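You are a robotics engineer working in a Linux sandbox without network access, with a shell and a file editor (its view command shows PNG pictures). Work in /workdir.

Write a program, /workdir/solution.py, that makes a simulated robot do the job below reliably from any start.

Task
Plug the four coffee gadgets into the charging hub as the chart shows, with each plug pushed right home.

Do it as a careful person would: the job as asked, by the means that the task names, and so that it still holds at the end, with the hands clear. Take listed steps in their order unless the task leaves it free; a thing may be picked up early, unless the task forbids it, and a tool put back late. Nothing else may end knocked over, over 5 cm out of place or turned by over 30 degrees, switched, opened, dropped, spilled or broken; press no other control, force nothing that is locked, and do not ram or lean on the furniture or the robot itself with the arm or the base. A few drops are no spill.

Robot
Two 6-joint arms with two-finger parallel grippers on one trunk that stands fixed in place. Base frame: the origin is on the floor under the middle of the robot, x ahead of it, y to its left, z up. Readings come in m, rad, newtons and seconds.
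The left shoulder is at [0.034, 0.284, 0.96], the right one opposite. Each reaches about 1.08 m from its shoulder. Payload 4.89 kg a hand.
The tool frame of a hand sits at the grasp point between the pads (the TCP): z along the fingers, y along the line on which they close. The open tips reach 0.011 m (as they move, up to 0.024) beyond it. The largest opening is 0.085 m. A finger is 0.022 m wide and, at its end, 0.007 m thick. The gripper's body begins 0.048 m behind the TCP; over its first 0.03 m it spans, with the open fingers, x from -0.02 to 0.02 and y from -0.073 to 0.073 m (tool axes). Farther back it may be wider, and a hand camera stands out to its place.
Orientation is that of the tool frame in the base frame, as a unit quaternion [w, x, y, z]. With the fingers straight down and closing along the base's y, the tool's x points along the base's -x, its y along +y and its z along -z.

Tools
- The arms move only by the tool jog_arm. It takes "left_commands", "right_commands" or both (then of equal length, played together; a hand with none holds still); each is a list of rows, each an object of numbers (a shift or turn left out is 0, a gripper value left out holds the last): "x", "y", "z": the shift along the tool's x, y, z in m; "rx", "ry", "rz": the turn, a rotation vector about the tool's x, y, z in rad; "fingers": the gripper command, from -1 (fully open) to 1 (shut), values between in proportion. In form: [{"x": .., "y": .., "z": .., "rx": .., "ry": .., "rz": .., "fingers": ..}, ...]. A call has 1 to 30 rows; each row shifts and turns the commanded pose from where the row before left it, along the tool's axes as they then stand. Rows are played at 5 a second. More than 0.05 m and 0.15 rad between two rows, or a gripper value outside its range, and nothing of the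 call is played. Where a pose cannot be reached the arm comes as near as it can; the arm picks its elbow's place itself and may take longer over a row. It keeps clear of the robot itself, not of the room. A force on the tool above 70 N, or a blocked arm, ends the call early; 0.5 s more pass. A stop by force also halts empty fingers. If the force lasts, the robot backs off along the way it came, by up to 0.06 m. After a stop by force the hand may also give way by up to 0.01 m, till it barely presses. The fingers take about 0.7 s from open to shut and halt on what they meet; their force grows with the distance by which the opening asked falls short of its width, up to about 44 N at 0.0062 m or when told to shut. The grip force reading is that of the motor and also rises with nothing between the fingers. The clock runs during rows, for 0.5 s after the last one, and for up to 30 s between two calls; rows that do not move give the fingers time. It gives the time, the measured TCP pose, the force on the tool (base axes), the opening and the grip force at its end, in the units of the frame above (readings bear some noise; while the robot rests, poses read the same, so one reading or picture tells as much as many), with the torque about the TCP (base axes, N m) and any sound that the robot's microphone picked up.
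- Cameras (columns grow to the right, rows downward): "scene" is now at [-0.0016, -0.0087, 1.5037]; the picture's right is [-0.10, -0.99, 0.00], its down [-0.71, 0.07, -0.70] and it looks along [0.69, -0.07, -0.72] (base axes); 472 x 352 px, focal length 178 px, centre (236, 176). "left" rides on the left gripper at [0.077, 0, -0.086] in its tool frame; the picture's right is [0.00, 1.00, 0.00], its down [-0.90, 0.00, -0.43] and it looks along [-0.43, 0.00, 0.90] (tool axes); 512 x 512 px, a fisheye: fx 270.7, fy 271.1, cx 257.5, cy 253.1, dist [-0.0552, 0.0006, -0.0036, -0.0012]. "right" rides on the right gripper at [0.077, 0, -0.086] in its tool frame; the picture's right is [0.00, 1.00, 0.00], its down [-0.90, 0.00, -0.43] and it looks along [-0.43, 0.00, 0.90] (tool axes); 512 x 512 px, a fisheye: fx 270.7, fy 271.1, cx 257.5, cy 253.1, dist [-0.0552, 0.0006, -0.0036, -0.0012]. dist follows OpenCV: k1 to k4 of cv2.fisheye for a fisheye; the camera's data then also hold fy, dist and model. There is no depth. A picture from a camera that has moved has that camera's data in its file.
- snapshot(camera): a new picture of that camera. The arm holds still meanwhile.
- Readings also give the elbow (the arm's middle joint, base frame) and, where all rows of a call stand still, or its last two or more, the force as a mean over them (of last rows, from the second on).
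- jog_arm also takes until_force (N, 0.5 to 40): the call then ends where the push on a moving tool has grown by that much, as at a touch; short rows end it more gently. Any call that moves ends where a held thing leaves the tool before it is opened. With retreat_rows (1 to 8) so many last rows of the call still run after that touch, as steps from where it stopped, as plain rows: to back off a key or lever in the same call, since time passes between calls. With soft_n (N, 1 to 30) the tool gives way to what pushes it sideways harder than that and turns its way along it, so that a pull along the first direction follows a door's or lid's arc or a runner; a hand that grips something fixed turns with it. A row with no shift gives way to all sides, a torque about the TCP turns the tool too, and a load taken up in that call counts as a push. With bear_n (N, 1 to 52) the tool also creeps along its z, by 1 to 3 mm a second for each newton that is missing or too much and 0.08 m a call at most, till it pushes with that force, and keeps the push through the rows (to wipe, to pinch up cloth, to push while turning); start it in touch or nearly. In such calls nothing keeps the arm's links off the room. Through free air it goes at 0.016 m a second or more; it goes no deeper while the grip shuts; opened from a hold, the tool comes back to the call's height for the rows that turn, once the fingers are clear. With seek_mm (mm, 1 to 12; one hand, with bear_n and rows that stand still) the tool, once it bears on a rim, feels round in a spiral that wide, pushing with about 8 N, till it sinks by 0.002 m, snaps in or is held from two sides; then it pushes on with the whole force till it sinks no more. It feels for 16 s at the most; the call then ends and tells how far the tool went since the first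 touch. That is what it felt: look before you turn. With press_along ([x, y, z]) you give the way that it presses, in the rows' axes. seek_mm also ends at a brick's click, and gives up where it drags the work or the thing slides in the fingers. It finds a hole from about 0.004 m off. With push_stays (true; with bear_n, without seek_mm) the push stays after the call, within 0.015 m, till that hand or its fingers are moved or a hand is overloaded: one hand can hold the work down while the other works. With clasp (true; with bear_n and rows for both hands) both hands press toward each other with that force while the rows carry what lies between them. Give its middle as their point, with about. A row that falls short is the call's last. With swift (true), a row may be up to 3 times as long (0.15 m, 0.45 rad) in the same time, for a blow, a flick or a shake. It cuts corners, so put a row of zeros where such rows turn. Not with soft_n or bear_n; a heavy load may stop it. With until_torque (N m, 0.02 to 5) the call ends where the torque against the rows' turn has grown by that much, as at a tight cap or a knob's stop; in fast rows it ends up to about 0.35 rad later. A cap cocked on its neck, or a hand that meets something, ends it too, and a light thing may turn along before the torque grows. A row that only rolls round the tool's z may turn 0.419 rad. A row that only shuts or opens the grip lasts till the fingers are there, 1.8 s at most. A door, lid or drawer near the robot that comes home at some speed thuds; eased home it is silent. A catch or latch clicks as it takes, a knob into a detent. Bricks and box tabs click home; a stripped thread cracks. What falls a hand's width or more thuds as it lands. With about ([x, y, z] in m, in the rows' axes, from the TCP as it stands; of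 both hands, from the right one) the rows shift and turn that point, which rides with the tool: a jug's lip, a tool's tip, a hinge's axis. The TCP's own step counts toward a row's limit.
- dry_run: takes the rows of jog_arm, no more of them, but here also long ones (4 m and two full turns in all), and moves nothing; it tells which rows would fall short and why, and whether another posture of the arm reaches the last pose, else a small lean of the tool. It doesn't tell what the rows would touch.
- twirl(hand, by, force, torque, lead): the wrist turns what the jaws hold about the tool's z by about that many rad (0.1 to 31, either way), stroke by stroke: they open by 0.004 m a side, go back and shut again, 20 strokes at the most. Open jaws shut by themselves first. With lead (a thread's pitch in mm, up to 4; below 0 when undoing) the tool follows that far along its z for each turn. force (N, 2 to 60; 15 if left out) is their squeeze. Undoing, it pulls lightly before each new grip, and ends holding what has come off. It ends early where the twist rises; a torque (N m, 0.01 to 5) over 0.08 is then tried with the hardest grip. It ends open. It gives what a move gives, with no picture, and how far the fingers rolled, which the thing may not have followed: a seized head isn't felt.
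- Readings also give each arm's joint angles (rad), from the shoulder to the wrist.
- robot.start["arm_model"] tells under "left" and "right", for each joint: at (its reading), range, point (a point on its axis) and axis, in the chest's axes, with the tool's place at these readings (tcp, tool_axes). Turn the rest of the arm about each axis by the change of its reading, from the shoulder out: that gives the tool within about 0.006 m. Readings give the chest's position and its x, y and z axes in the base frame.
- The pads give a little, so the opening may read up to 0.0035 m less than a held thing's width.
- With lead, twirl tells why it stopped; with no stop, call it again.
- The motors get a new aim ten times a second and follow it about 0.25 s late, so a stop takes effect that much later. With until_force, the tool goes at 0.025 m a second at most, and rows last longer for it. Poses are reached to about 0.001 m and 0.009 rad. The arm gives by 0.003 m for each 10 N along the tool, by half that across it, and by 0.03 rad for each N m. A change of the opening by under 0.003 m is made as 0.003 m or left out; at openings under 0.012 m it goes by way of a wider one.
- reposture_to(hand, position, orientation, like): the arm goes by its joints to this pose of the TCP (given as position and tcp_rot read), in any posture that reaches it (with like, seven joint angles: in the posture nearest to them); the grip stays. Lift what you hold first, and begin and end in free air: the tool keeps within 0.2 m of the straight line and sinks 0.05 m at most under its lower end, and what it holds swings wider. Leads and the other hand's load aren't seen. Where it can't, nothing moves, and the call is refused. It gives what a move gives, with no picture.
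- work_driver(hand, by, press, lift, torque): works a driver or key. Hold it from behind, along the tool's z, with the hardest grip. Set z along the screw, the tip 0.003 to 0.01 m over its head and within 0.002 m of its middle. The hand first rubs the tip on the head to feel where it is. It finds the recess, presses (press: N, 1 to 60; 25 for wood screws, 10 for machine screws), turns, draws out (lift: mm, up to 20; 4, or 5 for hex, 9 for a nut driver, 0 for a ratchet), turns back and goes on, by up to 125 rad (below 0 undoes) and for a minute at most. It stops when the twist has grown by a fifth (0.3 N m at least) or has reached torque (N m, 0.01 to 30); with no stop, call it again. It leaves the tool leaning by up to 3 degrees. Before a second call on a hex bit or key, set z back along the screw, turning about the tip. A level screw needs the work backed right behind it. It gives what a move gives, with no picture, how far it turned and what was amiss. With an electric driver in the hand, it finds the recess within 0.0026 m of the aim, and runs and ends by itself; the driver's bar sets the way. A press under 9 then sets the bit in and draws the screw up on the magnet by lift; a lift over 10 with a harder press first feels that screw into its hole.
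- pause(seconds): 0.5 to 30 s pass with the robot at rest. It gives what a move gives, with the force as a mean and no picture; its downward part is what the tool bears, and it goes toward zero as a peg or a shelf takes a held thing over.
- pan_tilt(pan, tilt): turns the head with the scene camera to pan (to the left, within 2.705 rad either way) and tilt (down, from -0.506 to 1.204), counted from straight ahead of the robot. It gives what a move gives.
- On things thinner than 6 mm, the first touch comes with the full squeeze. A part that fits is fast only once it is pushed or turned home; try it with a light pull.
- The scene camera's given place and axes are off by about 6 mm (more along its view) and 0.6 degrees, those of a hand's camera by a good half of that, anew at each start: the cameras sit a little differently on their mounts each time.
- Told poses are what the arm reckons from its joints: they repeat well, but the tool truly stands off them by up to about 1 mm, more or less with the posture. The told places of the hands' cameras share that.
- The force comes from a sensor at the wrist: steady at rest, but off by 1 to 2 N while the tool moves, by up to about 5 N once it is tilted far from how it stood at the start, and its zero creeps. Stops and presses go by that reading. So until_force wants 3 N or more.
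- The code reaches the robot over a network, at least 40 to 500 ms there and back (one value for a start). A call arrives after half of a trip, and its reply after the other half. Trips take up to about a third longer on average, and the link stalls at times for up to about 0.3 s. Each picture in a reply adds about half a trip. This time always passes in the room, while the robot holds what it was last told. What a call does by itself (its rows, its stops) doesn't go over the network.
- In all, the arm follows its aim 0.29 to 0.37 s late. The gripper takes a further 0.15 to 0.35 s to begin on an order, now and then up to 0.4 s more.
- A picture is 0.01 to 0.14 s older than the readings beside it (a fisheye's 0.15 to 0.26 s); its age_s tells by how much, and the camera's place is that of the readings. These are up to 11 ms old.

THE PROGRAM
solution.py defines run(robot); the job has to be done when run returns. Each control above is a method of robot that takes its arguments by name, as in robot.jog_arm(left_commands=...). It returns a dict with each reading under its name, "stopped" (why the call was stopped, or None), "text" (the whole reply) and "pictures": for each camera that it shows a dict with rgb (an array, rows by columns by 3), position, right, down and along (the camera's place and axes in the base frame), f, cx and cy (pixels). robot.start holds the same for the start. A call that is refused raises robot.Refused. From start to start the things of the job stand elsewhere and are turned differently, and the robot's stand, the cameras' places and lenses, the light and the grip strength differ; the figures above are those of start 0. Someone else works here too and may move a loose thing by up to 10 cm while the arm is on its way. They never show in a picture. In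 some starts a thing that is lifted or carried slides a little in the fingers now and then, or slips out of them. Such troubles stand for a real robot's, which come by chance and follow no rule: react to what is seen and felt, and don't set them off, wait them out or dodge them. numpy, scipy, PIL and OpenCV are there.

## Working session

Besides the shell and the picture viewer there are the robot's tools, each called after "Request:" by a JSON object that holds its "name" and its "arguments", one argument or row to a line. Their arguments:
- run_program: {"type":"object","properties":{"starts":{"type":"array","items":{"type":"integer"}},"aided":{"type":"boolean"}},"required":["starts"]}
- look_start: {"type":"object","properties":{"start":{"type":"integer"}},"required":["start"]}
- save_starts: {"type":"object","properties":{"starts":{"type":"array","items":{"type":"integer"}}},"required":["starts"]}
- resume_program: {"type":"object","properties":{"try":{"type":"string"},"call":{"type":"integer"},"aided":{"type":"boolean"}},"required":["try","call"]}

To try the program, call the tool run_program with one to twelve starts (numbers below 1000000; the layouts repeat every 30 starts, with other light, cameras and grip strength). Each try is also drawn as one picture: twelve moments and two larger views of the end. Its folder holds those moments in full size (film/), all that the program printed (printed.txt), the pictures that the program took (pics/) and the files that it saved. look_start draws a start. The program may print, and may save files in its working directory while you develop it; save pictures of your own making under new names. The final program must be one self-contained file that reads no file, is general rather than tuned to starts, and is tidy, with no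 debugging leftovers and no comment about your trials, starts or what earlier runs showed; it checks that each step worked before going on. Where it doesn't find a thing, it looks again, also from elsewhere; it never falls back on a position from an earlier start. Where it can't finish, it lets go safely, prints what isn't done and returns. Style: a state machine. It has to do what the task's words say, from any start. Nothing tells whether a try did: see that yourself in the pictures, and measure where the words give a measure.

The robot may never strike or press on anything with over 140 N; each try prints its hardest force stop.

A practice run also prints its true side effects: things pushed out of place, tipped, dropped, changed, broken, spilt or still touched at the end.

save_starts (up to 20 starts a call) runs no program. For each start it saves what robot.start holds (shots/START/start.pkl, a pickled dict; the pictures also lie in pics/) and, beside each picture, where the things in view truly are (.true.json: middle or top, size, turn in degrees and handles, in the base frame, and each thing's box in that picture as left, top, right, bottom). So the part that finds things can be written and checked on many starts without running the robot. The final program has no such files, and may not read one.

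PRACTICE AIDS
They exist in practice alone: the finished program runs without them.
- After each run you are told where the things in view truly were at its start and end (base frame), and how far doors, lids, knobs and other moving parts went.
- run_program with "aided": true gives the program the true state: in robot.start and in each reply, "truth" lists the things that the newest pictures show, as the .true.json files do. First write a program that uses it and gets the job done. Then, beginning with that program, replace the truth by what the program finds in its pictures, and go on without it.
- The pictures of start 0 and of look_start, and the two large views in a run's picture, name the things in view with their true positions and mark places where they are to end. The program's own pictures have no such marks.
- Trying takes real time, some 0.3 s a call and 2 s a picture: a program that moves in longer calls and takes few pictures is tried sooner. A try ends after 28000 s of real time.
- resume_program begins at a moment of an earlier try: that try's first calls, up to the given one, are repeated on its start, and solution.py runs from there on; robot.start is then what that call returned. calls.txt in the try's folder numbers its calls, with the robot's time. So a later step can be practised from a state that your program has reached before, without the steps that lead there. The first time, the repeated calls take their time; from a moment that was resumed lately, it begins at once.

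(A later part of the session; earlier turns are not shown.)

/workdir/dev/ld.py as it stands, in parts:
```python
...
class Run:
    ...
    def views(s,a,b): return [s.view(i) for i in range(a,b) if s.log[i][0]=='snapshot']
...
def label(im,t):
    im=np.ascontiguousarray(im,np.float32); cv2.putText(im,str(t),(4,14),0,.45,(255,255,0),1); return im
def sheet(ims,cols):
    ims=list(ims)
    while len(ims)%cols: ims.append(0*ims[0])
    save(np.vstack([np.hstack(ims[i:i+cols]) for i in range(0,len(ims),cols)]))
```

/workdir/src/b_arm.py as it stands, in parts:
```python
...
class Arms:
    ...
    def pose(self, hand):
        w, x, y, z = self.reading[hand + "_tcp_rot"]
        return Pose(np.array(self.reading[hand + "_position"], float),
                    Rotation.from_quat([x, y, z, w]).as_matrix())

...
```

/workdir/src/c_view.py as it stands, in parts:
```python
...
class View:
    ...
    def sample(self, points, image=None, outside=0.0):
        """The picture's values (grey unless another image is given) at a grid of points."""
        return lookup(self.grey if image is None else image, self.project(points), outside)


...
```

```bash
cd /workdir && cat src/c_view.py src/d_hub.py
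```

```text
# ---------------------------------------------------------------- pictures

class View:
    """A picture of a hand's fisheye camera, without its colour cast and its mount's error."""

    def __init__(self, picture, correction):
        rgb = np.asarray(picture["rgb"], np.float32)
        lit = rgb[rgb.min(axis=2) > 25]
        cast = np.median(lit / lit.mean(axis=1, keepdims=True), axis=0) if len(lit) else 1.0
        self.rgb = (rgb / cast).astype(np.float32)
        self.grey = self.rgb.mean(axis=2)
        u, _, vt = np.linalg.svd(np.array([picture[k] for k in ("right", "down", "along")]).T)
        self.told = Pose(np.array(picture["position"], float), u @ vt)
        self.focal = np.array([picture["f"], picture.get("fy", picture["f"])])
        self.centre = np.array([picture["cx"], picture["cy"]])
        self.lens = np.r_[np.array(picture["dist"], float)[::-1], 1.0]
        self.correct(correction)

    def correct(self, correction):
        self.pose = self.told @ Pose(correction[:3], Rotation.from_rotvec(correction[3:]).as_matrix())

    def project(self, points):
        local = (np.asarray(points) - self.pose.place) @ self.pose.axes
        radius = np.hypot(local[..., 0], local[..., 1]) + 1e-12
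        angle = np.minimum(np.arctan2(radius, local[..., 2]), 1.5)
        scale = angle * np.polyval(self.lens, angle * angle) / radius
        return local[..., :2] * scale[..., None] * self.focal + self.centre

    def rays(self, pixels):
        flat = (np.asarray(pixels, float) - self.centre) / self.focal
        radius = np.linalg.norm(flat, axis=-1, keepdims=True) + 1e-12
        angle = radius
        for _ in range(10):
            angle = np.minimum(radius / np.polyval(self.lens, angle * angle), 1.5)
        local = np.concatenate([np.sin(angle) * flat / radius, np.cos(angle)], axis=-1)
        return local @ self.pose.axes.T

    def sample(self, points, image=None, outside=0.0):
        """The picture's values (grey unless another image is given) at a grid of points."""
        return lookup(self.grey if image is None else image, self.project(points), outside)


def lookup(image, pixels, outside=0.0):
    pixels = pixels.astype(np.float32)
    return cv2.remap(image, pixels[..., 0], pixels[..., 1], cv2.INTER_LINEAR, borderValue=outside)


def chroma(rgb, colour):
    """How strongly each pixel shows a lead's colour; the wooden tray shows little of any."""
    return np.maximum(rgb @ np.array(COLOUR_WEIGHTS[colour], np.float32), 0.0)


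def tint(rgb, colour):
    """The same, whether in light or in shade."""
    return chroma(rgb, colour) / (rgb.max(axis=-1) + 12.0)


def wall_grid(centre, yaw, across, heights, step):
    """Points of an upright plane as one facing it along yaw would see them in a picture."""
    right = np.arange(across[0], across[1] + step / 2, step)
    up = np.arange(heights[1], heights[0] - step / 2, -step)
    return centre - right[None, :, None] * leftward(yaw) + up[:, None, None] * UP


def match(image, template):
    """Normalised correlation, given at the place of the template's middle."""
    scores = np.nan_to_num(cv2.matchTemplate(image, template, cv2.TM_CCOEFF_NORMED))
    rows, columns = template.shape[0] // 2, template.shape[1] // 2
    return np.pad(scores, ((rows, rows), (columns, columns)), constant_values=-1.0)


def vertex(before, at, after):
    """Where the parabola through three neighbouring values peaks, from the middle one."""
    bend = before - 2 * at + after
    return np.clip(0.5 * (before - after) / np.minimum(bend, -1e-9), -0.5, 0.5)


def peak(scores, grid):
    """The best score and the point of the grid where it lies, between the grid's steps."""
    row, column = np.unravel_index(np.argmax(scores[1:-1, 1:-1]), np.subtract(scores.shape, 2))
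    row, column = row + 1, column + 1
    point = (grid[row, column]
             + vertex(*scores[row, column - 1:column + 2]) * (grid[0, 1] - grid[0, 0])
             + vertex(*scores[row - 1:row + 2, column]) * (grid[1, 0] - grid[0, 0]))
    return float(scores[row, column]), point


def correlation(first, second):
    first, second = first - first.mean(), second - second.mean()
    return float((first * second).sum() / (np.linalg.norm(first) * np.linalg.norm(second) + 1e-9))


def drawn(shade, half_width, half_height, step, blur):
    """A template: shade(right, up) over a small rectangle, blurred as a picture is."""
    columns, rows = round(half_width / step), round(half_height / step)
    right, up = np.meshgrid(np.arange(-4 * columns, 4 * columns + 1) * step / 4,
                            np.arange(4 * rows, -4 * rows - 1, -1) * step / 4)
    fine = cv2.GaussianBlur(shade(right, up).astype(np.float32), (0, 0), 4 * blur / step)
    return np.ascontiguousarray(fine[::4, ::4])


# ---------------------------------------------------------------- the hub

def port_shade(right, up):
    return 1.0 - ((np.abs(right) < 0.0066) & (np.abs(up) < 0.0028))


def hub_shade(right, up):
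    from_port = right - (np.clip(np.floor(right / PORT_PITCH), -2, 1) + 0.5) * PORT_PITCH
    digit = (np.abs(from_port) < 0.004) & (np.abs(up - 0.0185) < 0.007)
    face = (np.abs(right) < HUB_HALF_WIDTH) & (up > -0.015)
    return np.where(face, port_shade(from_port, up) - 0.5 * digit, 0.4)


def port_pose(hub, index):
    """A port of the hub, counted from 0 at the left; its first axis points into it."""
    return hub.shifted(hub.axes[:, 1] * (1.5 - index) * PORT_PITCH)


def find_hub(view):
    """The middle of the hub's row of ports, roughly, or None."""
    template = drawn(hub_shade, 0.102, 0.024, 0.0015, 0.0012)
    best = (0.55, None)
    for distance in np.arange(0.74, 1.0, 0.008):
        grid = wall_grid(np.array([distance, 0.0, 0.0]), 0.0, (-0.42, 0.42), (0.66, 0.92), 0.0015)
        best = max(best, peak(match(view.sample(grid), template), grid), key=lambda found: found[0])
    return None if best[1] is None else Pose(best[1], np.eye(3))


def find_port(view, port, margin):
    """The point of the hub's face where the view shows this port, or None."""
    grid = wall_grid(port.place, port.heading, (-margin - 0.009, margin + 0.009),
                     (-margin - 0.006, margin + 0.006), 0.0003)
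    score, point = peak(match(view.sample(grid), drawn(port_shade, 0.0084, 0.0054, 0.0003, 0.0006)), grid)
    return point if score > 0.8 else None


def find_ports(view, hub):
    """The pixel of each port that the view shows, by its index."""
    grid = wall_grid(hub.place, hub.heading, (-0.135, 0.135), (-0.06, 0.06), 0.001)
    score, middle = peak(match(view.sample(grid), drawn(hub_shade, 0.102, 0.024, 0.001, 0.001)), grid)
    if score < 0.4:
        return {}
    points = {index: find_port(view, port_pose(Pose(middle, hub.axes), index), 0.006) for index in range(4)}
    return {index: view.project(point) for index, point in points.items() if point is not None}


def calibrate(sightings, hub):
    """Fits the camera's error on its mount, and the hub, to (view, port pixels) pairs."""
    def hub_of(values):
        return Pose(hub.place + values[6:9], attitude(hub.heading + values[9]))

    def errors(values):
        parts = [values[:3] / 0.003, values[3:6] / 0.006, values[6:9] / 0.05]
        for view, pixels in sightings:
            view.correct(values[:6])
            parts += [(view.project(port_pose(hub_of(values), index).place) - pixel) / 0.2
                      for index, pixel in pixels.items()]
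        return np.concatenate(parts)

    fit = least_squares(errors, np.zeros(10), x_scale=0.003)
    fit = least_squares(errors, fit.x, x_scale=0.003, loss="soft_l1", f_scale=2.0)
    return fit.x[:6], hub_of(fit.x), 0.2 * float(np.median(np.abs(fit.fun[9:])))
```

```bash
cd /workdir && cat src/e_gadgets.py src/f_chart.py
```

```text
# ---------------------------------------------------------------- the gadgets

def socket_scores(image, step):
    """How much each place looks like a dark hole in a bare face, with or without a bright rim."""
    def shade(hole, rim):
        return lambda right, up: np.select([np.hypot(right, up) < 0.0031, np.hypot(right, up) < 0.0043],
                                           [hole, rim])

    return np.max([match(image, drawn(shade(hole, rim), 0.007, 0.0065, step, 0.0006))
                   for hole, rim in ((-1.0, 0.3), (-0.7, 0.7), (-0.35, 1.0))], axis=0)


def find_socket(view, socket, margin):
    """The point of the gadget's face where the view shows this socket, or None."""
    grid = wall_grid(socket.place, socket.heading, (-margin - 0.007, margin + 0.007),
                     (-margin - 0.0065, margin + 0.0065), 0.00025)
    score, point = peak(socket_scores(view.sample(grid), 0.00025), grid)
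    return point if score > 0.65 else None


def meeting_point(views, points):
    """The point nearest to the lines from each view's camera through its point."""
    across = [np.eye(3) - np.outer(ray, ray)
              for ray in (unit(point - view.pose.place) for view, point in zip(views, points))]
    return np.linalg.solve(sum(across), sum(a @ view.pose.place for a, view in zip(across, views)))


def face_heading(views, place, guess):
    """The turn of an upright face at which its lettering looks the same in two views."""
    yaws = guess + np.arange(-0.4, 0.41, 0.02)
    scores = []
    for yaw in yaws:
        grid = wall_grid(place, yaw, (-0.04, 0.04), (-0.005, 0.0165), 0.0005)
        scores.append(correlation(*(view.sample(grid) for view in views)))
    best = 1 + int(np.argmax(scores[1:-1]))
    return yaws[best] + 0.02 * vertex(*scores[best - 1:best + 2]), scores[best]


def refine_socket(views, place, yaw):
    """The socket's pose from the two views nearest to it, or None."""
    views = sorted(views, key=lambda view: np.linalg.norm(view.pose.place - place))[:2]
    for margin in (0.004, 0.002):
        points = [find_socket(view, Pose(place, attitude(yaw)), margin) for view in views]
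        if any(point is None for point in points):
            return None
        place = meeting_point(views, points)
        yaw, likeness = face_heading(views, place, yaw)
    return Pose(place, attitude(yaw)) if likeness > 0.55 else None


def find_sockets(views, hub, span):
    """The sockets that lie within a span to the left (above 0) or right of the hub's middle."""
    step = 0.0006
    found = []
    for depth in np.arange(-0.06, 0.02, 0.002):
        grid = wall_grid(hub.place + depth * hub.axes[:, 0], hub.heading,
                         (-max(span), -min(span)), (-0.0165, 0.0085), step)
        scores = np.sort([socket_scores(view.sample(grid), step) for view in views], axis=0)[-2:].mean(axis=0)
        tops = (scores > 0.55) & (scores == cv2.dilate(scores, np.ones((15, 41), np.uint8)))
        found += zip(scores[tops], grid[tops])
    sockets = []
    for _, place in sorted(found, key=lambda candidate: -candidate[0])[:30]:
        if all(abs((place - socket.place) @ hub.axes[:, 1]) > 0.07 for socket in sockets):
            socket = refine_socket(views, place, hub.heading)
            if socket is not None:
                sockets.append(socket)
    return sockets



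# ---------------------------------------------------------------- the chart

def label_of(views, socket):
    """The name over a gadget's socket, as the two nearest views show it."""
    grid = wall_grid(socket.place, socket.heading, (-0.037, 0.037), (0.0085, 0.0175), 0.0005)
    views = sorted(views, key=lambda view: np.linalg.norm(view.pose.place - socket.place))[:2]
    return views[0].sample(grid) + views[1].sample(grid)


def find_stripe(tints):
    """The left and right end of the longest level stripe in a picture of 1 mm steps, or None."""
    count, parts, boxes, _ = cv2.connectedComponentsWithStats((tints > 0.16).astype(np.uint8))
    stripes = [k for k in range(1, count) if 120 < boxes[k, 2] < 260 and boxes[k, 3] < 28]
    if not stripes:
        return None
    rows, columns = np.nonzero(parts == max(stripes, key=lambda k: tints[parts == k].sum()))
    ends = np.array([columns.min(), columns.max()])
    return np.c_[ends, np.polyval(np.polyfit(columns, rows, 1), ends)]


def name_likeness(ink, stripe, label):
    """How well a gadget's label matches the name that is written right of a stripe."""
    along = stripe[1] - stripe[0]
    right, down = np.meshgrid(np.arange(-0.08, 1.05, 0.005), np.arange(-0.15, 0.06, 0.005))
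    name = lookup(ink, stripe[1] + right[..., None] * along + down[..., None] * [-along[1], along[0]])
    return max(float(match(name, cv2.resize(label, (width, 21))).max()) for width in range(150, 204, 2))


def read_chart(view, hub, labels):
    """The lead's colour and the index of the gadget's label for each port in turn, or None."""
    axes = attitude(hub.heading, -CHART_LEAN)
    right, up = np.meshgrid(np.arange(-0.45, 0.45, 0.001), np.arange(0.25, -0.25, -0.001))
    grid = Pose(hub.place + hub.axes @ CHART_PLACE, axes).apply(np.dstack([0 * up, -right, up]))
    rgb = view.sample(grid, view.rgb)
    grey = rgb.mean(axis=2)
    stripes = {colour: find_stripe(tint(rgb, colour)) for colour in HUES}
    if any(stripe is None for stripe in stripes.values()):
        return None
    coloured = sorted(stripes, key=lambda colour: stripes[colour][:, 1].mean())
    ends = np.array([stripes[colour].ravel() for colour in coloured])
    best = (0.6, None)
    for white_row in range(4):
        line, misfit = np.polyfit(np.delete(np.arange(4), white_row), ends, 1, full=True)[:2]
        if misfit[1::2].max() > 30:
            continue
        likeness = np.array([[name_likeness(-grey, (row * line[0] + line[1]).reshape(2, 2), label)
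                              for label in labels] for row in range(4)])
        rows, gadgets = linear_sum_assignment(likeness, maximize=True)
        colours = coloured[:white_row] + ["white"] + coloured[white_row:]
        best = max(best, (likeness[rows, gadgets].min(), list(zip(colours, gadgets))), key=lambda b: b[0])
    return best[1]
```

```bash
cd /workdir && cat src/g_plugs.py src/h_grasp.py
```

```text
# ---------------------------------------------------------------- the leads on the table

def plug_shade(kind, colour):
    def shade(forward, left):
        body = (np.abs(forward) < BODY_HALF + 0.0005) & (np.abs(left) < PLUG_WIDTH[kind] / 2 + 0.0008)
        tail = (forward < 0) & (np.abs(left) < 0.004) & (forward > -BODY_HALF - BOOT - 0.006)
        nose = (forward > 0) & (forward < BODY_HALF + NOSE) & (np.abs(left) < PLUG_WIDTH[kind] / 2 - 0.003)
        return np.select([body | tail, nose], [1.0, 0.6 if colour == "white" else 0.0])
    return shade


def patch(pose, forward, left):
    """A level grid of 1 mm steps round a pose, as a picture with the pose's heading to the right."""
    along, across = np.meshgrid(np.arange(forward[0], forward[1] + 0.0005, 0.001),
                                np.arange(left[1], left[0] - 0.0005, -0.001))
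    return pose.place + along[..., None] * ahead(pose.heading) + across[..., None] * leftward(pose.heading)


class TableMap:
    """Where a view shows each lead's colour on the table before the tray, in steps of 1 mm."""

    def __init__(self, view, hub, middle, half_size):
        self.view = view
        self.table = hub.place[2] - PORT_HEIGHT
        x, y = np.meshgrid(*(np.arange(-half, half, 0.001) for half in half_size))
        self.grid = np.dstack([middle[0] + x, middle[1] + y, np.full_like(x, self.table + 0.007)])
        rgb = view.sample(self.grid, view.rgb)
        seen = (hub.inverse().apply(self.grid)[..., 0] < -TRAY_LIP) & (rgb.max(axis=2) > 12)
        shows = {colour: (tint(rgb, colour) - 0.12) / 0.28 for colour in HUES}
        pale = rgb.min(axis=2)
        pale = np.where(seen, pale, np.median(pale))
        around = cv2.medianBlur(np.clip(pale, 0, 255).astype(np.uint8), 51)
        shows["white"] = (pale / (around + 8.0) - 1.15) / 0.6
        self.shows = {colour: (np.clip(show, 0, 1) * seen).astype(np.float32) for colour, show in shows.items()}

    def at(self, image, points):
        return lookup(image, (points - self.grid[0, 0])[..., :2] / 0.001)

    def find_plugs(self, colour):
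        """For each thick place of that colour: by kind of plug, the likeness and the pose."""
        show = self.shows[colour]
        bulk = cv2.GaussianBlur(show, (0, 0), 4.5)
        tops = (bulk > 0.55) & (bulk == cv2.dilate(bulk, np.ones((19, 19), np.uint8)))
        templates = {kind: drawn(plug_shade(kind, colour), 0.032, 0.015, 0.001, 0.001) for kind in PLUG_WIDTH}
        found = []
        for middle in self.grid[tops][np.argsort(-bulk[tops])[:8]]:
            middle[2] = self.table + AXIS_HEIGHT
            best = dict.fromkeys(templates, (-1.0, None))
            for yaw in np.arange(-math.pi, math.pi, math.pi / 30):
                grid = patch(Pose(middle, attitude(yaw)), (-0.046, 0.046), (-0.022, 0.022))
                for kind, template in templates.items():
                    likeness, place = peak(match(self.at(show, grid), template), grid)
                    if likeness > best[kind][0]:
                        best[kind] = (likeness, Pose(place, attitude(yaw)))
            found.append(best)
        return found

    def trace(self, colour, plug):
        """Poses along the cable behind a plug, 4 mm apart and each facing the plug."""
        show = cv2.GaussianBlur(self.shows[colour], (0, 0), 1.2)
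        bends = np.array([(first,) + 4 * (later,) for first in np.linspace(-0.6, 0.6, 25)
                          for later in np.linspace(-0.36, 0.36, 13)])
        place, yaw = plug.apply([-BODY_HALF - BOOT + 0.002, 0.0, 0.0]), plug.heading
        poses, lost = [], 0
        while lost < 8 and len(poses) < CABLE_LENGTH / 0.004:
            yaws = yaw + np.cumsum(bends, axis=1)
            paths = place - 0.004 * np.cumsum(np.dstack([np.cos(yaws), np.sin(yaws), 0 * yaws]), axis=1)
            values = self.at(show, paths)
            best = np.argmax(values @ [1.0, 0.9, 0.7, 0.5, 0.4] - 0.7 * (bends ** 2).sum(axis=1))
            place, yaw = paths[best, 0], yaws[best, 0]
            poses.append(Pose(place, attitude(yaws[best, :2].mean())))
            lost = lost + 1 if values[best, 0] < 0.25 else 0
        return poses[:len(poses) - lost]

    def lying_on(self, colour, cable):
        """The colours of the other leads that pass over a traced cable."""
        if len(cable) < 2:
            return set()
        places = np.array([pose.place for pose in cable])
        points = np.linspace(places[:-1], places[1:], 4, endpoint=False)
        own = self.at(self.shows[colour], points)
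        return {other for other, show in self.shows.items() if (self.at(show, points) - own).max() > 0.5}

    def crowding(self, pose, width, colour, margin=0.0):
        """How many square mm of leads are in the way of fingers that take this width at a pose."""
        outer = width / 2 + FINGER_GAP + FINGER_THICKNESS + margin
        grid = patch(pose, (-0.017 - margin, 0.013 + margin), (-outer, outer))
        beside = np.abs((grid - pose.place) @ leftward(pose.heading)) > width / 2 + 0.003
        others = np.max([self.at(show, grid) for other, show in self.shows.items() if other != colour], axis=0)
        own = self.at(self.shows[colour], grid) * beside * (margin == 0.0)
        return float((np.maximum(others, own) > 0.5).sum())


# ---------------------------------------------------------------- a plug's exact pose

def plug_edges(kind, colour, eye):
    """The edges of a plug that an eye sees, as pairs of points in the plug's frame."""
    corners = [(1, 1), (-1, 1), (-1, -1), (1, -1)] if kind == "flat" else [
        (1, 0.41), (0.41, 1), (-0.41, 1), (-1, 0.41), (-1, -0.41), (-0.41, -1), (0.41, -1), (1, -0.41)]
    outline = np.array(corners) * [PLUG_WIDTH[kind] / 2, PLUG_HEIGHT[kind] / 2]
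    following = np.roll(outline, -1, axis=0)
    outward = (following - outline) @ [[0, -1], [1, 0]]
    faces_eye = ((eye[1:] - outline) * outward).sum(axis=1) > 0
    edges = [(np.r_[-BODY_HALF, corner], np.r_[BODY_HALF, corner])
             for corner in outline[faces_eye != np.roll(faces_eye, 1)]]
    for end in (-BODY_HALF, BODY_HALF):
        visible = faces_eye | (eye[0] / end > 1)
        edges += [(np.r_[end, a], np.r_[end, b]) for a, b in zip(outline[visible], following[visible])]
    if (kind, colour) == ("flat", "white"):
        edges.append(([BODY_HALF + NOSE, 0.0055, 0.002], [BODY_HALF + NOSE, -0.0055, 0.002]))
    return np.array(edges)


def edge_strength(view, image, edges, places, axes):
    """How sharply the image changes across the edges, for each of many poses."""
    ends = view.project(np.einsum("nij,ekj->neki", axes, edges) + places[:, None, None])
    along = ends[:, :, 1] - ends[:, :, 0]
    length = np.linalg.norm(along, axis=-1)
    across = 0.7 * along[..., None, ::-1] * [1, -1] / (length[..., None, None] + 1e-9)
    points = ends[:, :, :1] + np.linspace(0.1, 0.9, 9)[:, None] * along[:, :, None]
    first, second = (lookup(image, (points + side * across).reshape(len(places), -1, 2)) for side in (1, -1))
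    change = np.abs((first - second).reshape(points.shape[:3]).mean(axis=2))
    weight = length.mean(axis=0)
    return np.log1p(change / 4.0) @ weight / weight.sum()


def fit_plug(views, kind, colour, guess, spread):
    """The plug's pose near a guess, and how distinct its edges are there.

    spread tells how far the guess may be off, along and about each of the plug's axes.
    """
    evidence = [(view, chroma(view.rgb, colour), plug_edges(kind, colour, guess.inverse().apply(view.pose.place)))
                for view in views]
    random = np.random.default_rng(0)
    mean, scatter = np.zeros(6), 1.5 * np.eye(6)
    for _ in range(16):
        trials = random.multivariate_normal(mean, scatter, 600)
        places = guess.apply((trials * spread)[:, :3])
        axes = guess.axes @ Rotation.from_rotvec((trials * spread)[:, 3:]).as_matrix()
        strength = np.mean([edge_strength(*each, places, axes) for each in evidence], axis=0)
        best = np.argsort(0.015 * (trials ** 2).sum(axis=1) - strength)[:40]
        mean = trials[best].mean(axis=0)
        scatter = 0.7 * np.cov(trials[best].T) + 0.3 * scatter
    change = mean * spread
    return guess @ Pose(change[:3], Rotation.from_rotvec(change[3:]).as_matrix()), float(strength[best].mean())


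# ---------------------------------------------------------------- grasps

def grasp_pose(plug, table, lean=LEAN):
    """The tool with its finger tips on the table, on both sides of the plug's body."""
    pose = tool_pose(plug.place, plug.heading, lean)
    tips = FINGER_REACH * pose.axes[:, 2]
    pose.place[:2] -= tips[:2] + 0.001 * ahead(plug.heading)[:2]
    pose.place[2] = table - tips[2] + FINGER_HALF_WIDTH * abs(math.sin(lean)) + 0.0005
    return pose


def gripper_outline():
    """Points on the outside of the nearly shut gripper, its camera and the wrist."""
    levels = [(0.024, 0.011, 0.022), (-0.012, 0.014, 0.026), (-0.025, 0.02, 0.045), (-0.07, 0.02, 0.067),
              (-0.095, 0.04, 0.042), (-0.16, 0.042, 0.042), (-0.25, 0.045, 0.045)]
    points = [(x * across, y * along, z) for z, across, along in levels for x in (-1, 1) for y in (-1, 1)]
    return np.vstack([points, CAMERA_MOUNT + 0.025 * np.array(list(itertools.product((-1, 1), repeat=3)))])


def room_before_tray(pose, hub, sockets):
    """The gap between the gripper and the tray, the hub and the gadgets."""
    points = hub.inverse().apply(pose.apply(gripper_outline()))
    front = np.where(points[:, 2] < TRAY_HEIGHT - PORT_HEIGHT + 0.003, -TRAY_LIP, 0.0)
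    for socket in sockets:
        socket = hub.inverse() @ socket
        aside = points[:, 1] - socket.place[1]
        face = socket.place[0] - np.clip(aside, -0.065, 0.065) * math.tan(socket.heading)
        front = np.where(np.abs(aside) < 0.09, np.minimum(front, face), front)
    return float((front - points[:, 0]).min())
```

```bash
cd /workdir && cat src/z_job.py; cat dev/hook.py dev/exp1.py dev/ld.py
```

```text
# ---------------------------------------------------------------- the job

@dataclass
class Gadget:
    hand: str                   # the one on its side of the hub
    socket: Pose
    label: np.ndarray


@dataclass
class Plug:
    colour: str
    kind: str
    port: int
    gadget: Gadget
    lies: Pose = None           # on the table, as last seen
    home: bool = False
    tries: int = 0

    def __str__(self):
        return f"the {self.kind} {self.colour} plug"


class Job:
    """The state machine: each state is a method that returns the next one."""

    def __init__(self, robot):
        self.arms = Arms(robot)
        self.hand = "right"     # the one at work; the other is parked
        self.parked = set()
        self.hubs = {}          # as each arm reckons it
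        self.gadgets = []
        self.plugs = []
        self.maps = {}
        self.plug = None        # the one being handled
        self.held = None        # its pose in the tool's frame

    # ---- helpers

    @property
    def hub(self):
        return self.hubs[self.hand]

    @property
    def table(self):
        return self.hub.place[2] - PORT_HEIGHT

    def move(self, *goals, **options):
        self.parked.discard(self.hand)
        self.arms.move(self.hand, *goals, **options)

    def look(self):
        return self.arms.look(self.hand)

    def park(self, hand):
        if hand not in self.parked:
            self.arms.move(hand, tool_pose([0.55, 0.42 * SIDE[hand], 1.02], 0.0, 0.3))
            self.parked.add(hand)

    def use(self, hand):
        self.park(HANDS[1 - HANDS.index(hand)])
        self.hand = hand

    def socket_of(self, plug, hand):
        return port_pose(self.hubs[hand], plug.port) if plug.kind == "flat" else plug.gadget.socket

    def sweep(self):
        """The gadgets on the working hand's side."""
        side, views = SIDE[self.hand], []
        for distance in (0.13, 0.22, 0.31, 0.40):
            target = self.hub.apply([0.0, side * distance, 0.0])
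            self.move(aimed_at(target, (0.02, 0.0, 0.11), self.hub.heading, 0.8), opening=0.05)
            views.append(self.look())
        return [Gadget(self.hand, socket, label_of(views, socket))
                for socket in find_sockets(views, self.hub, (0.12 * side, 0.47 * side))]

    def push_to_rail(self, socket):
        """Slides a gadget back with two finger tips till something holds it."""
        forward = self.hub.axes[:, 0]
        place = np.r_[socket.place[:2], self.hub.place[2] + 0.002] - 0.015 * forward
        start = aimed_at(place, (-FINGER_HALF_WIDTH, 0.0, 0.021), self.hub.heading, 0.5)
        over = start.shifted(0.05 * UP - 0.02 * forward)
        self.move(over, start)
        self.arms.feel(self.hand, forward * ((self.hub.place - place) @ forward + 0.012), 20, 0.002)
        self.move(self.arms.aim[self.hand].shifted(-0.02 * forward), over)

    def view_from_above(self, x, y, height):
        """A view of the table from as near above the place as is safe and in reach."""
        pose = tool_pose([min(x + CAMERA_MOUNT[0], self.hub.place[0] - 0.09), y, self.table + height])
        while spare_reach(self.hand, pose) < 0.02:
            pose = pose.shifted([-0.01, 0.005 * SIDE[self.hand], 0.0])
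        self.move(pose)
        return self.look()

    def sight(self, table_map, plug, near, within):
        """The plug's pose in the map, if it lies within so far of a place."""
        found = [(likeness, pose) for likeness, pose in table_map.find_plugs(plug.colour, plug.kind)
                 if likeness > 0.7 and np.linalg.norm((pose.place - near)[:2]) < within]
        if not found:
            raise Trouble(f"{plug} is not where it was")
        return max(found, key=lambda pair: pair[0])[1]

    def tool_before(self, socket, gap, lift=0.0):
        """The tool pose that has the held plug's tip this far before a socket."""
        plug = socket.shifted(-(BODY_HALF + NOSE + gap) * socket.axes[:, 0] + lift * UP)
        return plug @ self.held.inverse()

    def depth_in(self, socket):
        tip = (self.arms.pose(self.hand) @ self.held).apply([BODY_HALF + NOSE, 0.0, 0.0])
        return (tip - socket.place) @ socket.axes[:, 0]

    def check_hold(self):
        if abs(self.arms.opening(self.hand) - PLUG_WIDTH[self.plug.kind]) > 0.0025:
            raise Trouble(f"{self.plug} is not in the fingers")

    def lower_fingers(self, grasp):
        """Lowers the open fingers till they are just clear of the table or of a cable on it."""
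        self.move(grasp.shifted(0.016 * UP), step=0.02)
        if self.arms.feel(self.hand, -0.0185 * UP, 4):
            if self.arms.pose(self.hand).place[2] > grasp.place[2] + 0.006:
                raise Trouble("something is under the fingers")
            self.move(self.arms.aim[self.hand].shifted(0.0012 * UP))

    # ---- states

    def calibrate(self):
        for hand in HANDS:
            self.use(hand)
            self.move(tool_pose([0.62, 0.04 * SIDE[hand], 0.98], 0.0, 0.5))
            hub, sightings = find_hub(self.look()), []
            for spot, yaw, lean, roll in CALIBRATION_VIEWS:
                self.move(aimed_at(hub.place, spot, yaw, lean, roll))
                view = self.look()
                sightings.append((view, find_ports(view, hub)))
            self.arms.correction[hand], self.hubs[hand], error = calibrate(sightings, hub)
            for gadget in sorted(self.sweep(), key=lambda g: -abs(g.socket.place[1] - hub.place[1])):
                self.push_to_rail(gadget.socket)
            self.gadgets += self.sweep()
        return self.read_chart

    def read_chart(self):
        approach = tool_pose(self.hub.apply([-0.115, 0.0, 0.25]), 0.0, 0.9)
        self.move(approach, tool_pose(self.hub.apply([0.015, 0.0, 0.25]), 0.0, 1.25))
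        rows = read_chart(self.look(), self.hub, [gadget.label for gadget in self.gadgets])
        self.move(approach)
        self.plugs = [Plug(colour, kind, port, self.gadgets[index])
                      for port, (colour, index) in enumerate(rows) for kind in ("flat", "round")]
        return self.survey

    def survey(self):
        for hand in sorted(HANDS, key=lambda hand: hand != self.hand):
            self.use(hand)
            view = self.view_from_above(1.0, self.hub.place[1] + 0.2 * SIDE[hand], 0.225)
            self.maps[hand] = TableMap(view, self.hub, view.pose.place, (0.18, 0.36))
        for plug in self.plugs:
            if not plug.home:
                found = [pair for table_map in self.maps.values()
                         for pair in table_map.find_plugs(plug.colour, plug.kind)
                         if pair[0] > 0.7 and abs(pair[1].place[1] - table_map.view.pose.place[1]) < 0.3]
                plug.lies = max(found, key=lambda pair: pair[0])[1] if found else None
        return self.choose

    def pick(self):
        plug = self.plug
        plug.tries += 1
        above = self.view_from_above(*plug.lies.place[:2], 0.16)
        plug.lies = self.sight(TableMap(above, self.hub, plug.lies.place, (0.12, 0.12)), plug, plug.lies.place, 0.03)
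        hover = grasp_pose(plug.lies, self.table).shifted(0.065 * UP)
        self.move(hover.shifted(0.04 * UP), hover, opening=PLUG_WIDTH[plug.kind] + 0.01)
        near = self.look()
        self.sight(TableMap(near, self.hub, plug.lies.place, (0.06, 0.06)), plug, plug.lies.place, 0.015)
        plug.lies, _ = fit_plug([above, near], plug.kind, plug.lies, ON_TABLE_SPREAD)
        self.lower_fingers(grasp_pose(plug.lies, self.table))
        self.arms.grip(self.hand, 0.0)
        self.check_hold()
        tool = self.arms.pose(self.hand)
        place = tool.inverse().apply(plug.lies.place) * [1, 0, 1]
        pitch = angles_of(plug.lies.axes)[1]
        self.held = Pose(place, tool.axes.T @ attitude(angles_of(tool.axes @ FINGERS_DOWN)[0], pitch))
        self.look()
        return self.carry

    def carry(self):
        socket = self.socket_of(self.plug, self.hand)
        lifted = self.arms.aim[self.hand].shifted(0.07 * UP)
        before = self.tool_before(socket, 0.045, 0.035)
        clear = lifted.shifted([min(before.place[0] - lifted.place[0], 0.0), 0.0, 0.0])
        self.move(lifted, clear, before, self.tool_before(socket, 0.04, 0.008), step=0.02, turn=0.08)
        return self.line_up

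    def line_up(self):
        socket = self.socket_of(self.plug, self.hand)
        for margin, gap in ((0.008, 0.014), (0.003, 0.003)):
            self.check_hold()
            view, tool = self.look(), self.arms.pose(self.hand)
            self.held = tool.inverse() @ fit_plug([view], self.plug.kind, tool @ self.held, IN_HAND_SPREAD)[0]
            place = (find_port if self.plug.kind == "flat" else find_socket)(view, socket, margin)
            if place is None:
                raise Trouble(f"the socket for {self.plug} is not where it was")
            socket = Pose(place, socket.axes)
            self.move(self.tool_before(socket, gap), step=0.01)
        self.socket = socket
        return self.push_home

    def push_home(self):
        socket = self.socket
        forward = socket.axes[:, 0]
        self.arms.heard = ""
        for left, up in SEARCH_STEPS:
            if left or up:
                self.move(self.arms.aim[self.hand].shifted(-(self.depth_in(socket) + 0.003) * forward))
                self.move(self.tool_before(socket.shifted(socket.axes @ [0.0, left, up]), 0.003))
            self.arms.feel(self.hand, 0.012 * forward, 10)
            if self.depth_in(socket) > 0.003:
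                break
        else:
            raise Trouble(f"{self.plug} does not enter its socket")
        self.arms.feel(self.hand, 0.029 * forward, 22)
        if "snap" not in self.arms.heard:
            self.arms.feel(self.hand, 0.029 * forward, 32)
        self.plug.home = "snap" in self.arms.heard
        return self.let_go

    def let_go(self):
        self.arms.grip(self.hand, PLUG_WIDTH[self.plug.kind] + 0.012)
        self.held = None
        pose = self.arms.aim[self.hand]
        self.move(pose.shifted(0.03 * UP - 0.03 * pose.axes[:, 2]), pose.shifted([-0.06, 0.0, 0.1]), step=0.02)
        return self.survey

    def put_down(self):
        lifted = self.arms.aim[self.hand].shifted(0.07 * UP)
        goal = self.spot @ self.held.inverse()
        self.move(lifted, goal.shifted(0.07 * UP), goal.shifted(0.012 * UP), step=0.02, turn=0.08)
        self.arms.feel(self.hand, -0.014 * UP, 4)
        return self.let_go


# ---- development hook
import pickle as _pickle, time as _time
def _pp(p): return None if p is None else (p.place.copy(), p.axes.copy())
class _Rec:
    def __init__(s, robot):
        s._r = robot; s.start = robot.start; s.Refused = robot.Refused; s.n = 0; s.log = []; s.pics = 0; s.marks = []
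    def __getattr__(s, name):
        f = getattr(s._r, name)
        def call(**kw):
            r = f(**kw); s.n += 1; s.pics += name == 'snapshot'
            s.log.append((name, kw, {k: v for k, v in r.items() if k != 'text'}))
            return r
        return call
    def mark(s, name, job):
        p = job.plug
        s.marks.append((s.n, name, dict(hand=job.hand, plug=p and (p.kind, p.colour), lies=p and _pp(p.lies), held=_pp(job.held), socket=_pp(getattr(job, 'socket', None)),
                                        gadgets=[_pp(g.socket) for g in job.gadgets])))
    def save(s, job):
        _pickle.dump((dict(s.start), s.log), open('log.pkl', 'wb'))
        _pickle.dump(({h: (job.arms.correction[h], job.hubs[h].place, job.hubs[h].heading) for h in job.hubs}, s.marks), open('cal.pkl', 'wb'))

ORDERS = {
 0: ['round white','>flat white','flat green','round green','flat white','round blue','flat blue','round red','flat red'],
 1: ['>flat white','round white','flat green','round green','flat white','flat blue','round blue','flat red','round red'],
}
def run(robot):
    t0 = _time.time()
    robot = _Rec(robot); job = Job(robot)
    np.set_printoptions(suppress=True, precision=1, linewidth=160)
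    todo = list(ORDERS[ORDER]); mode = {}
    def choose():
        if not todo: return None
        name = todo.pop(0); mode['aside'] = name[0] == '>'; k, c = name.strip('>').split()
        p = job.plug = next(p for p in job.plugs if (p.kind, p.colour) == (k, c))
        if p.lies is None: print('not seen', p); return choose
        hands = HANDS if k == 'flat' else [p.gadget.hand]
        if mode['aside']: hands = ['left']
        sp = lambda h: min(spare_reach(h, grasp_pose(p.lies, job.table)), 0.3 if mode['aside'] else spare_reach(h, tool_pose(job.socket_of(p, h).place + [-0.023, 0, 0.021], 0, LEAN)))
        h = max(hands, key=sp); room = room_before_tray(grasp_pose(p.lies, job.table), job.hub, [g.socket for g in job.gadgets])
        print(robot.n, name, h, p.lies.place[:2] * 1e3, round(math.degrees(p.lies.heading)), 'spare %.3f room %.3f' % (sp(h), room))
        if sp(h) < 0.003 or room < 0: return choose
        job.use(h)
        job.spot = Pose(np.array([0.74, job.hub.place[1] + 0.29, job.table + 0.006]), attitude(0))
        return job.pick
    job.choose = choose
    state = job.calibrate
    try:
        while state:
            name = state.__name__; robot.mark(name, job)
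            try:
                if name == 'carry' and mode['aside']: state = job.put_down; continue
                state = state()
                if name == 'push_home': print('   home', job.plug.home, 'depth %.1f' % (job.depth_in(job.socket) * 1e3), 'calls', robot.n - robot.marks[-1][0])
            except Trouble as t:
                print('   TROUBLE', robot.n, name, t); state = job.let_go
                if job.held is not None and name != 'carry':
                    job.move(job.arms.aim[job.hand].shifted([-0.03, 0, 0])); job.spot = job.plug.lies; state = job.put_down
        for h in HANDS: job.park(h)
    finally:
        robot.save(job); print('real', round(_time.time() - t0), robot.n, robot.pics, 'sim', job.arms.reading['time'])
import sys,pickle,time,glob
for _f in sorted(glob.glob('/workdir/src/[a-y]_*.py')): exec(compile(open(_f).read(),_f,'exec'))
np.set_printoptions(suppress=True,precision=2,linewidth=170)
def lv(f,c=np.zeros(6)): return View(list(pickle.load(open(f,'rb'))['pictures'].values())[0],c)
def shots(run):
    st,log=pickle.load(open(f'/workdir/runs/{run}/log.pkl','rb'))
    return [(i+1,kw['camera'],r) for i,(n,kw,r) in enumerate(log) if n=='snapshot']
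def truth(r):
    T=r.get('truth') or []
    return {t['name']:t for t in (T['things'] if isinstance(T,dict) else T)}
def save(im,f='/workdir/tmp/m.png'): cv2.imwrite(f,np.clip(im,0,255).astype(np.uint8)[...,::-1] if im.ndim==3 else np.clip(im,0,255).astype(np.uint8))
class Run:
    def __init__(s,run):
        s.start,s.log=pickle.load(open(f'/workdir/runs/{run}/log.pkl','rb')); s.cal,s.marks=pickle.load(open(f'/workdir/runs/{run}/cal.pkl','rb'))
        s.hub={h:Pose(c[1],attitude(c[2])) for h,c in s.cal.items()}
        s.spans=[(m[0],(s.marks[i+1][0] if i+1<len(s.marks) else len(s.log)),m[1],m[2],(s.marks[i+1][2] if i+1<len(s.marks) else m[2])) for i,m in enumerate(s.marks)]
    def view(s,i):
        h=s.log[i][1]['camera']; v=View(s.log[i][2]['pictures'][h],s.cal[h][0] if h in s.cal else np.zeros(6)); v.hand=h; v.i=i; v.truth=truth(s.log[i][2]); return v
    def views(s,a,b): return [s.view(i) for i in range(a,b) if s.log[i][0]=='snapshot']
    def tool(s,i,h):
        while s.log[i][0]=='snapshot': i-=1
        r=s.log[i][2]; w,x,y,z=r[h+'_tcp_rot']; return Pose(np.array(r[h+'_position']),Rotation.from_quat([x,y,z,w]).as_matrix())
def P(t): return None if t is None else Pose(*t)
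def label(im,t):
    im=np.ascontiguousarray(im,np.float32); cv2.putText(im,str(t),(4,14),0,.45,(255,255,0),1); return im
def sheet(ims,cols):
    ims=list(ims)
    while len(ims)%cols: ims.append(0*ims[0])
    save(np.vstack([np.hstack(ims[i:i+cols]) for i in range(0,len(ims),cols)]))
```

```bash
cd /workdir && ls runs shots | head -80; cat dev/surveys.py; ls runs/013_start1; ls shots/2 shots/2/pics; cat shots/2/pics/000_scene.true.json | head -c 3500
```

```text
runs:
002_start1
004_start0
005_start0
006_start0
007_start0
008_start0
009_start0
010_start0
011_start0
012_start11
012_start19
012_start23
012_start8
013_start1
013_start10
013_start3
013_start4

shots:
0
1
10
11
12
13
14
15
16
17
18
19
2
20
21
22
23
24
25
26
27
28
29
3
4
5
6
7
8
9
exec(open('/workdir/dev/ld.py').read())
ims=[]
for run in sys.argv[1:]:
    R=Run(run); hy=R.hub['left'].place[1]; last=''
    x,y=np.meshgrid(np.arange(0.91,0.52,-0.002),np.arange(0.5,-0.5,-0.002),indexing='ij'); g=np.dstack([x,y+hy,0*x+0.748])
    for a,b,name,m,m2 in R.spans:
        if name=='survey':
            V={v.hand:v for v in R.views(a,b)}
            if len(V)<2: continue
            im=np.where((y>0)[...,None],V['left'].sample(g,V['left'].rgb),V['right'].sample(g,V['right'].rgb))
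            ims.append(label(im*min(2,85/np.median(im)),f"{run[4:]} {a} after {m['plug']}"))
sheet(ims,3)
cal.pkl
calls.txt
film
film.png
log.pkl
pics
printed.txt
solution.py
shots/2:
pics
start.pkl

shots/2/pics:
000_left.json
000_left.png
000_left.true.json
000_right.json
000_right.png
000_right.true.json
000_scene.json
000_scene.png
000_scene.true.json
{"time_s": 0.0, "things": [{"name": "white lead", "centre": [0.65, 0.033, 0.742], "corners": [[0.738, 0.081, 0.745], [0.6, 0.108, 0.742], [0.621, -0.048, 0.742], [0.75, -0.001, 0.746]], "top_z": 0.746, "box": [221, 186, 259, 211]}, {"name": "flat white plug", "centre": [0.759, 0.084, 0.745], "size": [0.017, 0.011, 0.046], "yaw": -83.0, "tilt": 90, "foot_top_z": [0.74, 0.751]}, {"name": "round white plug", "centre": [0.771, 0.002, 0.746], "size": [0.012, 0.012, 0.046], "yaw": -83.0, "tilt": 90, "foot_top_z": [0.74, 0.752]}, {"name": "blue lead", "centre": [0.689, 0.366, 0.742], "corners": [[0.688, 0.449, 0.742], [0.609, 0.333, 0.742], [0.746, 0.281, 0.746], [0.79, 0.348, 0.745]], "top_z": 0.746, "box": [161, 177, 195, 204]}, {"name": "flat blue plug", "centre": [0.808, 0.337, 0.745], "size": [0.017, 0.011, 0.046], "yaw": -123.0, "tilt": 90, "foot_top_z": [0.74, 0.751]}, {"name": "round blue plug", "centre": [0.764, 0.27, 0.746], "size": [0.012, 0.012, 0.046], "yaw": -123.0, "tilt": 90, "foot_top_z": [0.74, 0.752]}, {"name": "red lead", "centre": [0.694, -0.249, 0.742], "corners": [[0.689, -0.164, 0.742], [0.622, -0.298, 0.742], [0.759, -0.328, 0.746], [0.796, -0.258, 0.745]], "top_z": 0.746, "box": [278, 183, 316, 209]}, {"name": "flat red plug", "centre": [0.815, -0.267, 0.745], "size": [0.017, 0.011, 0.046], "yaw": -118.0, "tilt": 90, "foot_top_z": [0.74, 0.751]}, {"name": "round red plug", "centre": [0.778, -0.338, 0.746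], "size": [0.012, 0.012, 0.046], "yaw": -118.0, "tilt": 90, "foot_top_z": [0.74, 0.752]}, {"name": "green lead", "centre": [0.695, 0.083, 0.743], "corners": [[0.787, 0.128, 0.745], [0.65, 0.157, 0.745], [0.658, 0.005, 0.742], [0.792, 0.048, 0.746]], "top_z": 0.746, "box": [213, 180, 249, 203]}, {"name": "flat green plug", "centre": [0.808, 0.129, 0.745], "size": [0.017, 0.011, 0.046], "yaw": -87.0, "tilt": 90, "foot_top_z": [0.74, 0.751]}, {"name": "round green plug", "centre": [0.813, 0.049, 0.746], "size": [0.012, 0.012, 0.046], "yaw": -87.0, "tilt": 90, "foot_top_z": [0.74, 0.752]}, {"name": "milk frother", "centre": [0.911, 0.397, 0.885], "size": [0.095, 0.115, 0.23], "yaw": -81.0, "tilt": 0, "foot_top_z": [0.77, 1.0], "box": [171, 135, 190, 166]}, {"name": "coffee scale", "centre": [0.913, 0.239, 0.788], "size": [0.13, 0.115, 0.036], "yaw": -99.0, "tilt": 0, "foot_top_z": [0.77, 0.806], "box": [193, 150, 221, 168]}, {"name": "mug warmer", "centre": [0.889, -0.141, 0.786], "size": [0.12, 0.115, 0.034], "yaw": -91.0, "tilt": 2, "foot_top_z": [0.767, 0.805], "box": [262, 155, 285, 173]}, {"name": "bean grinder", "centre": [0.917, -0.293, 0.861], "size": [0.095, 0.115, 0.182], "yaw": -89.0, "tilt": 0, "foot_top_z": [0.77, 0.952], "box": [290, 150, 310, 171]}]}
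```

```bash
cd /workdir && python dev/surveys.py 013_start4 2>&1 | tail -5
```

```text
(no output)
```

View /workdir/tmp/m.png

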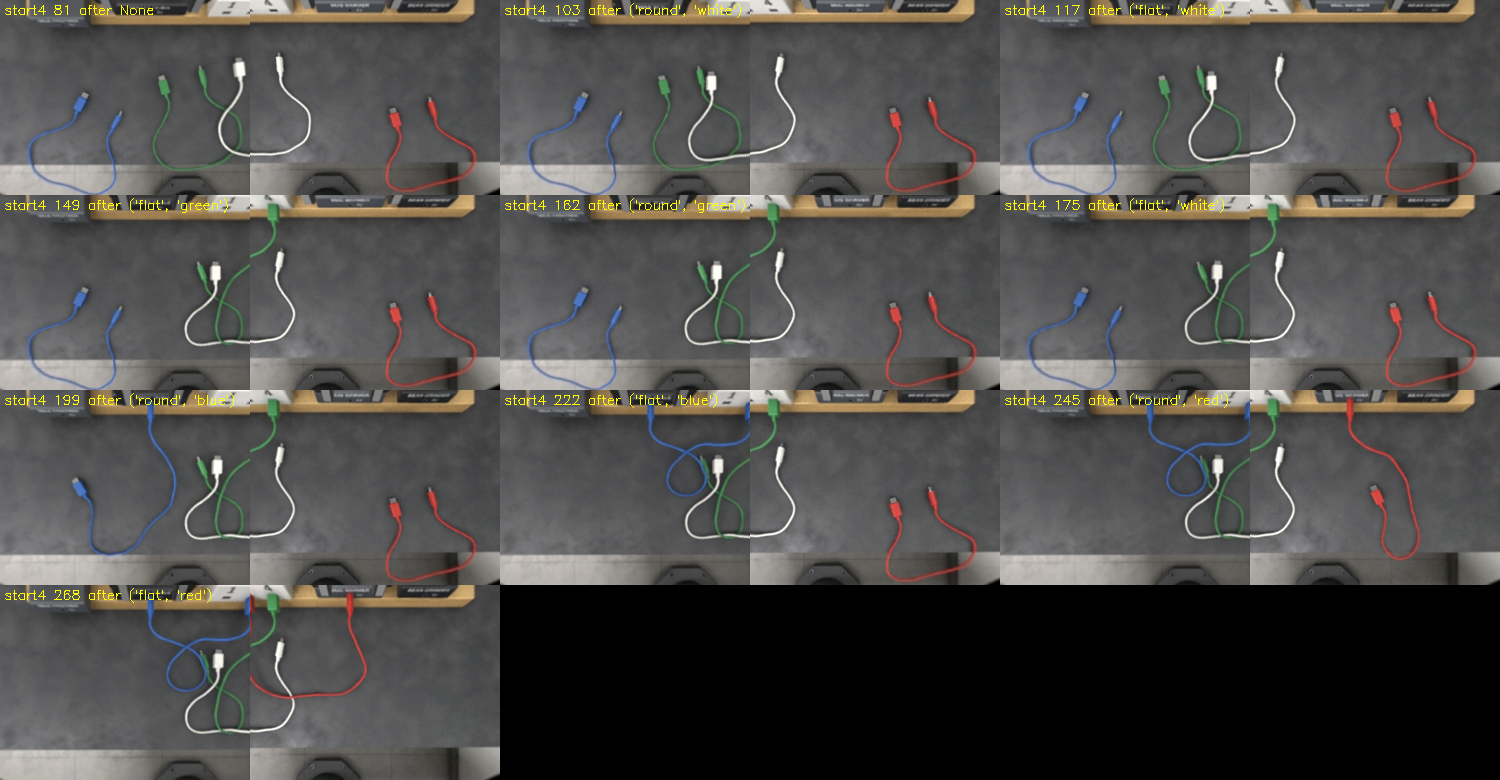

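```bash
cd /workdir && cat > tmp/t19.py <<'E'
exec(open('/workdir/dev/ld.py').read())
ims=[]
for run in ['013_start1','013_start10']:
    R=Run(run)
    a,b,name,m,m2=[s for s in R.spans if s[2]=='survey'][0]
    for v in R.views(a,b):
        c=v.pose.place
        x,y=np.meshgrid(np.arange(0.86,0.55,-0.0007),np.arange(0.26,-0.26,-0.0007),indexing='ij'); g=np.dstack([x,y+c[1],0*x+0.744])
        im=v.sample(g,v.rgb); ims.append(label(im*min(2,85/np.median(im)),run+v.hand))
ims=[ims[0],ims[1],ims[2],ims[3]]
sheet(ims,2)
E
python tmp/t19.py
```

```text
(no output)
```

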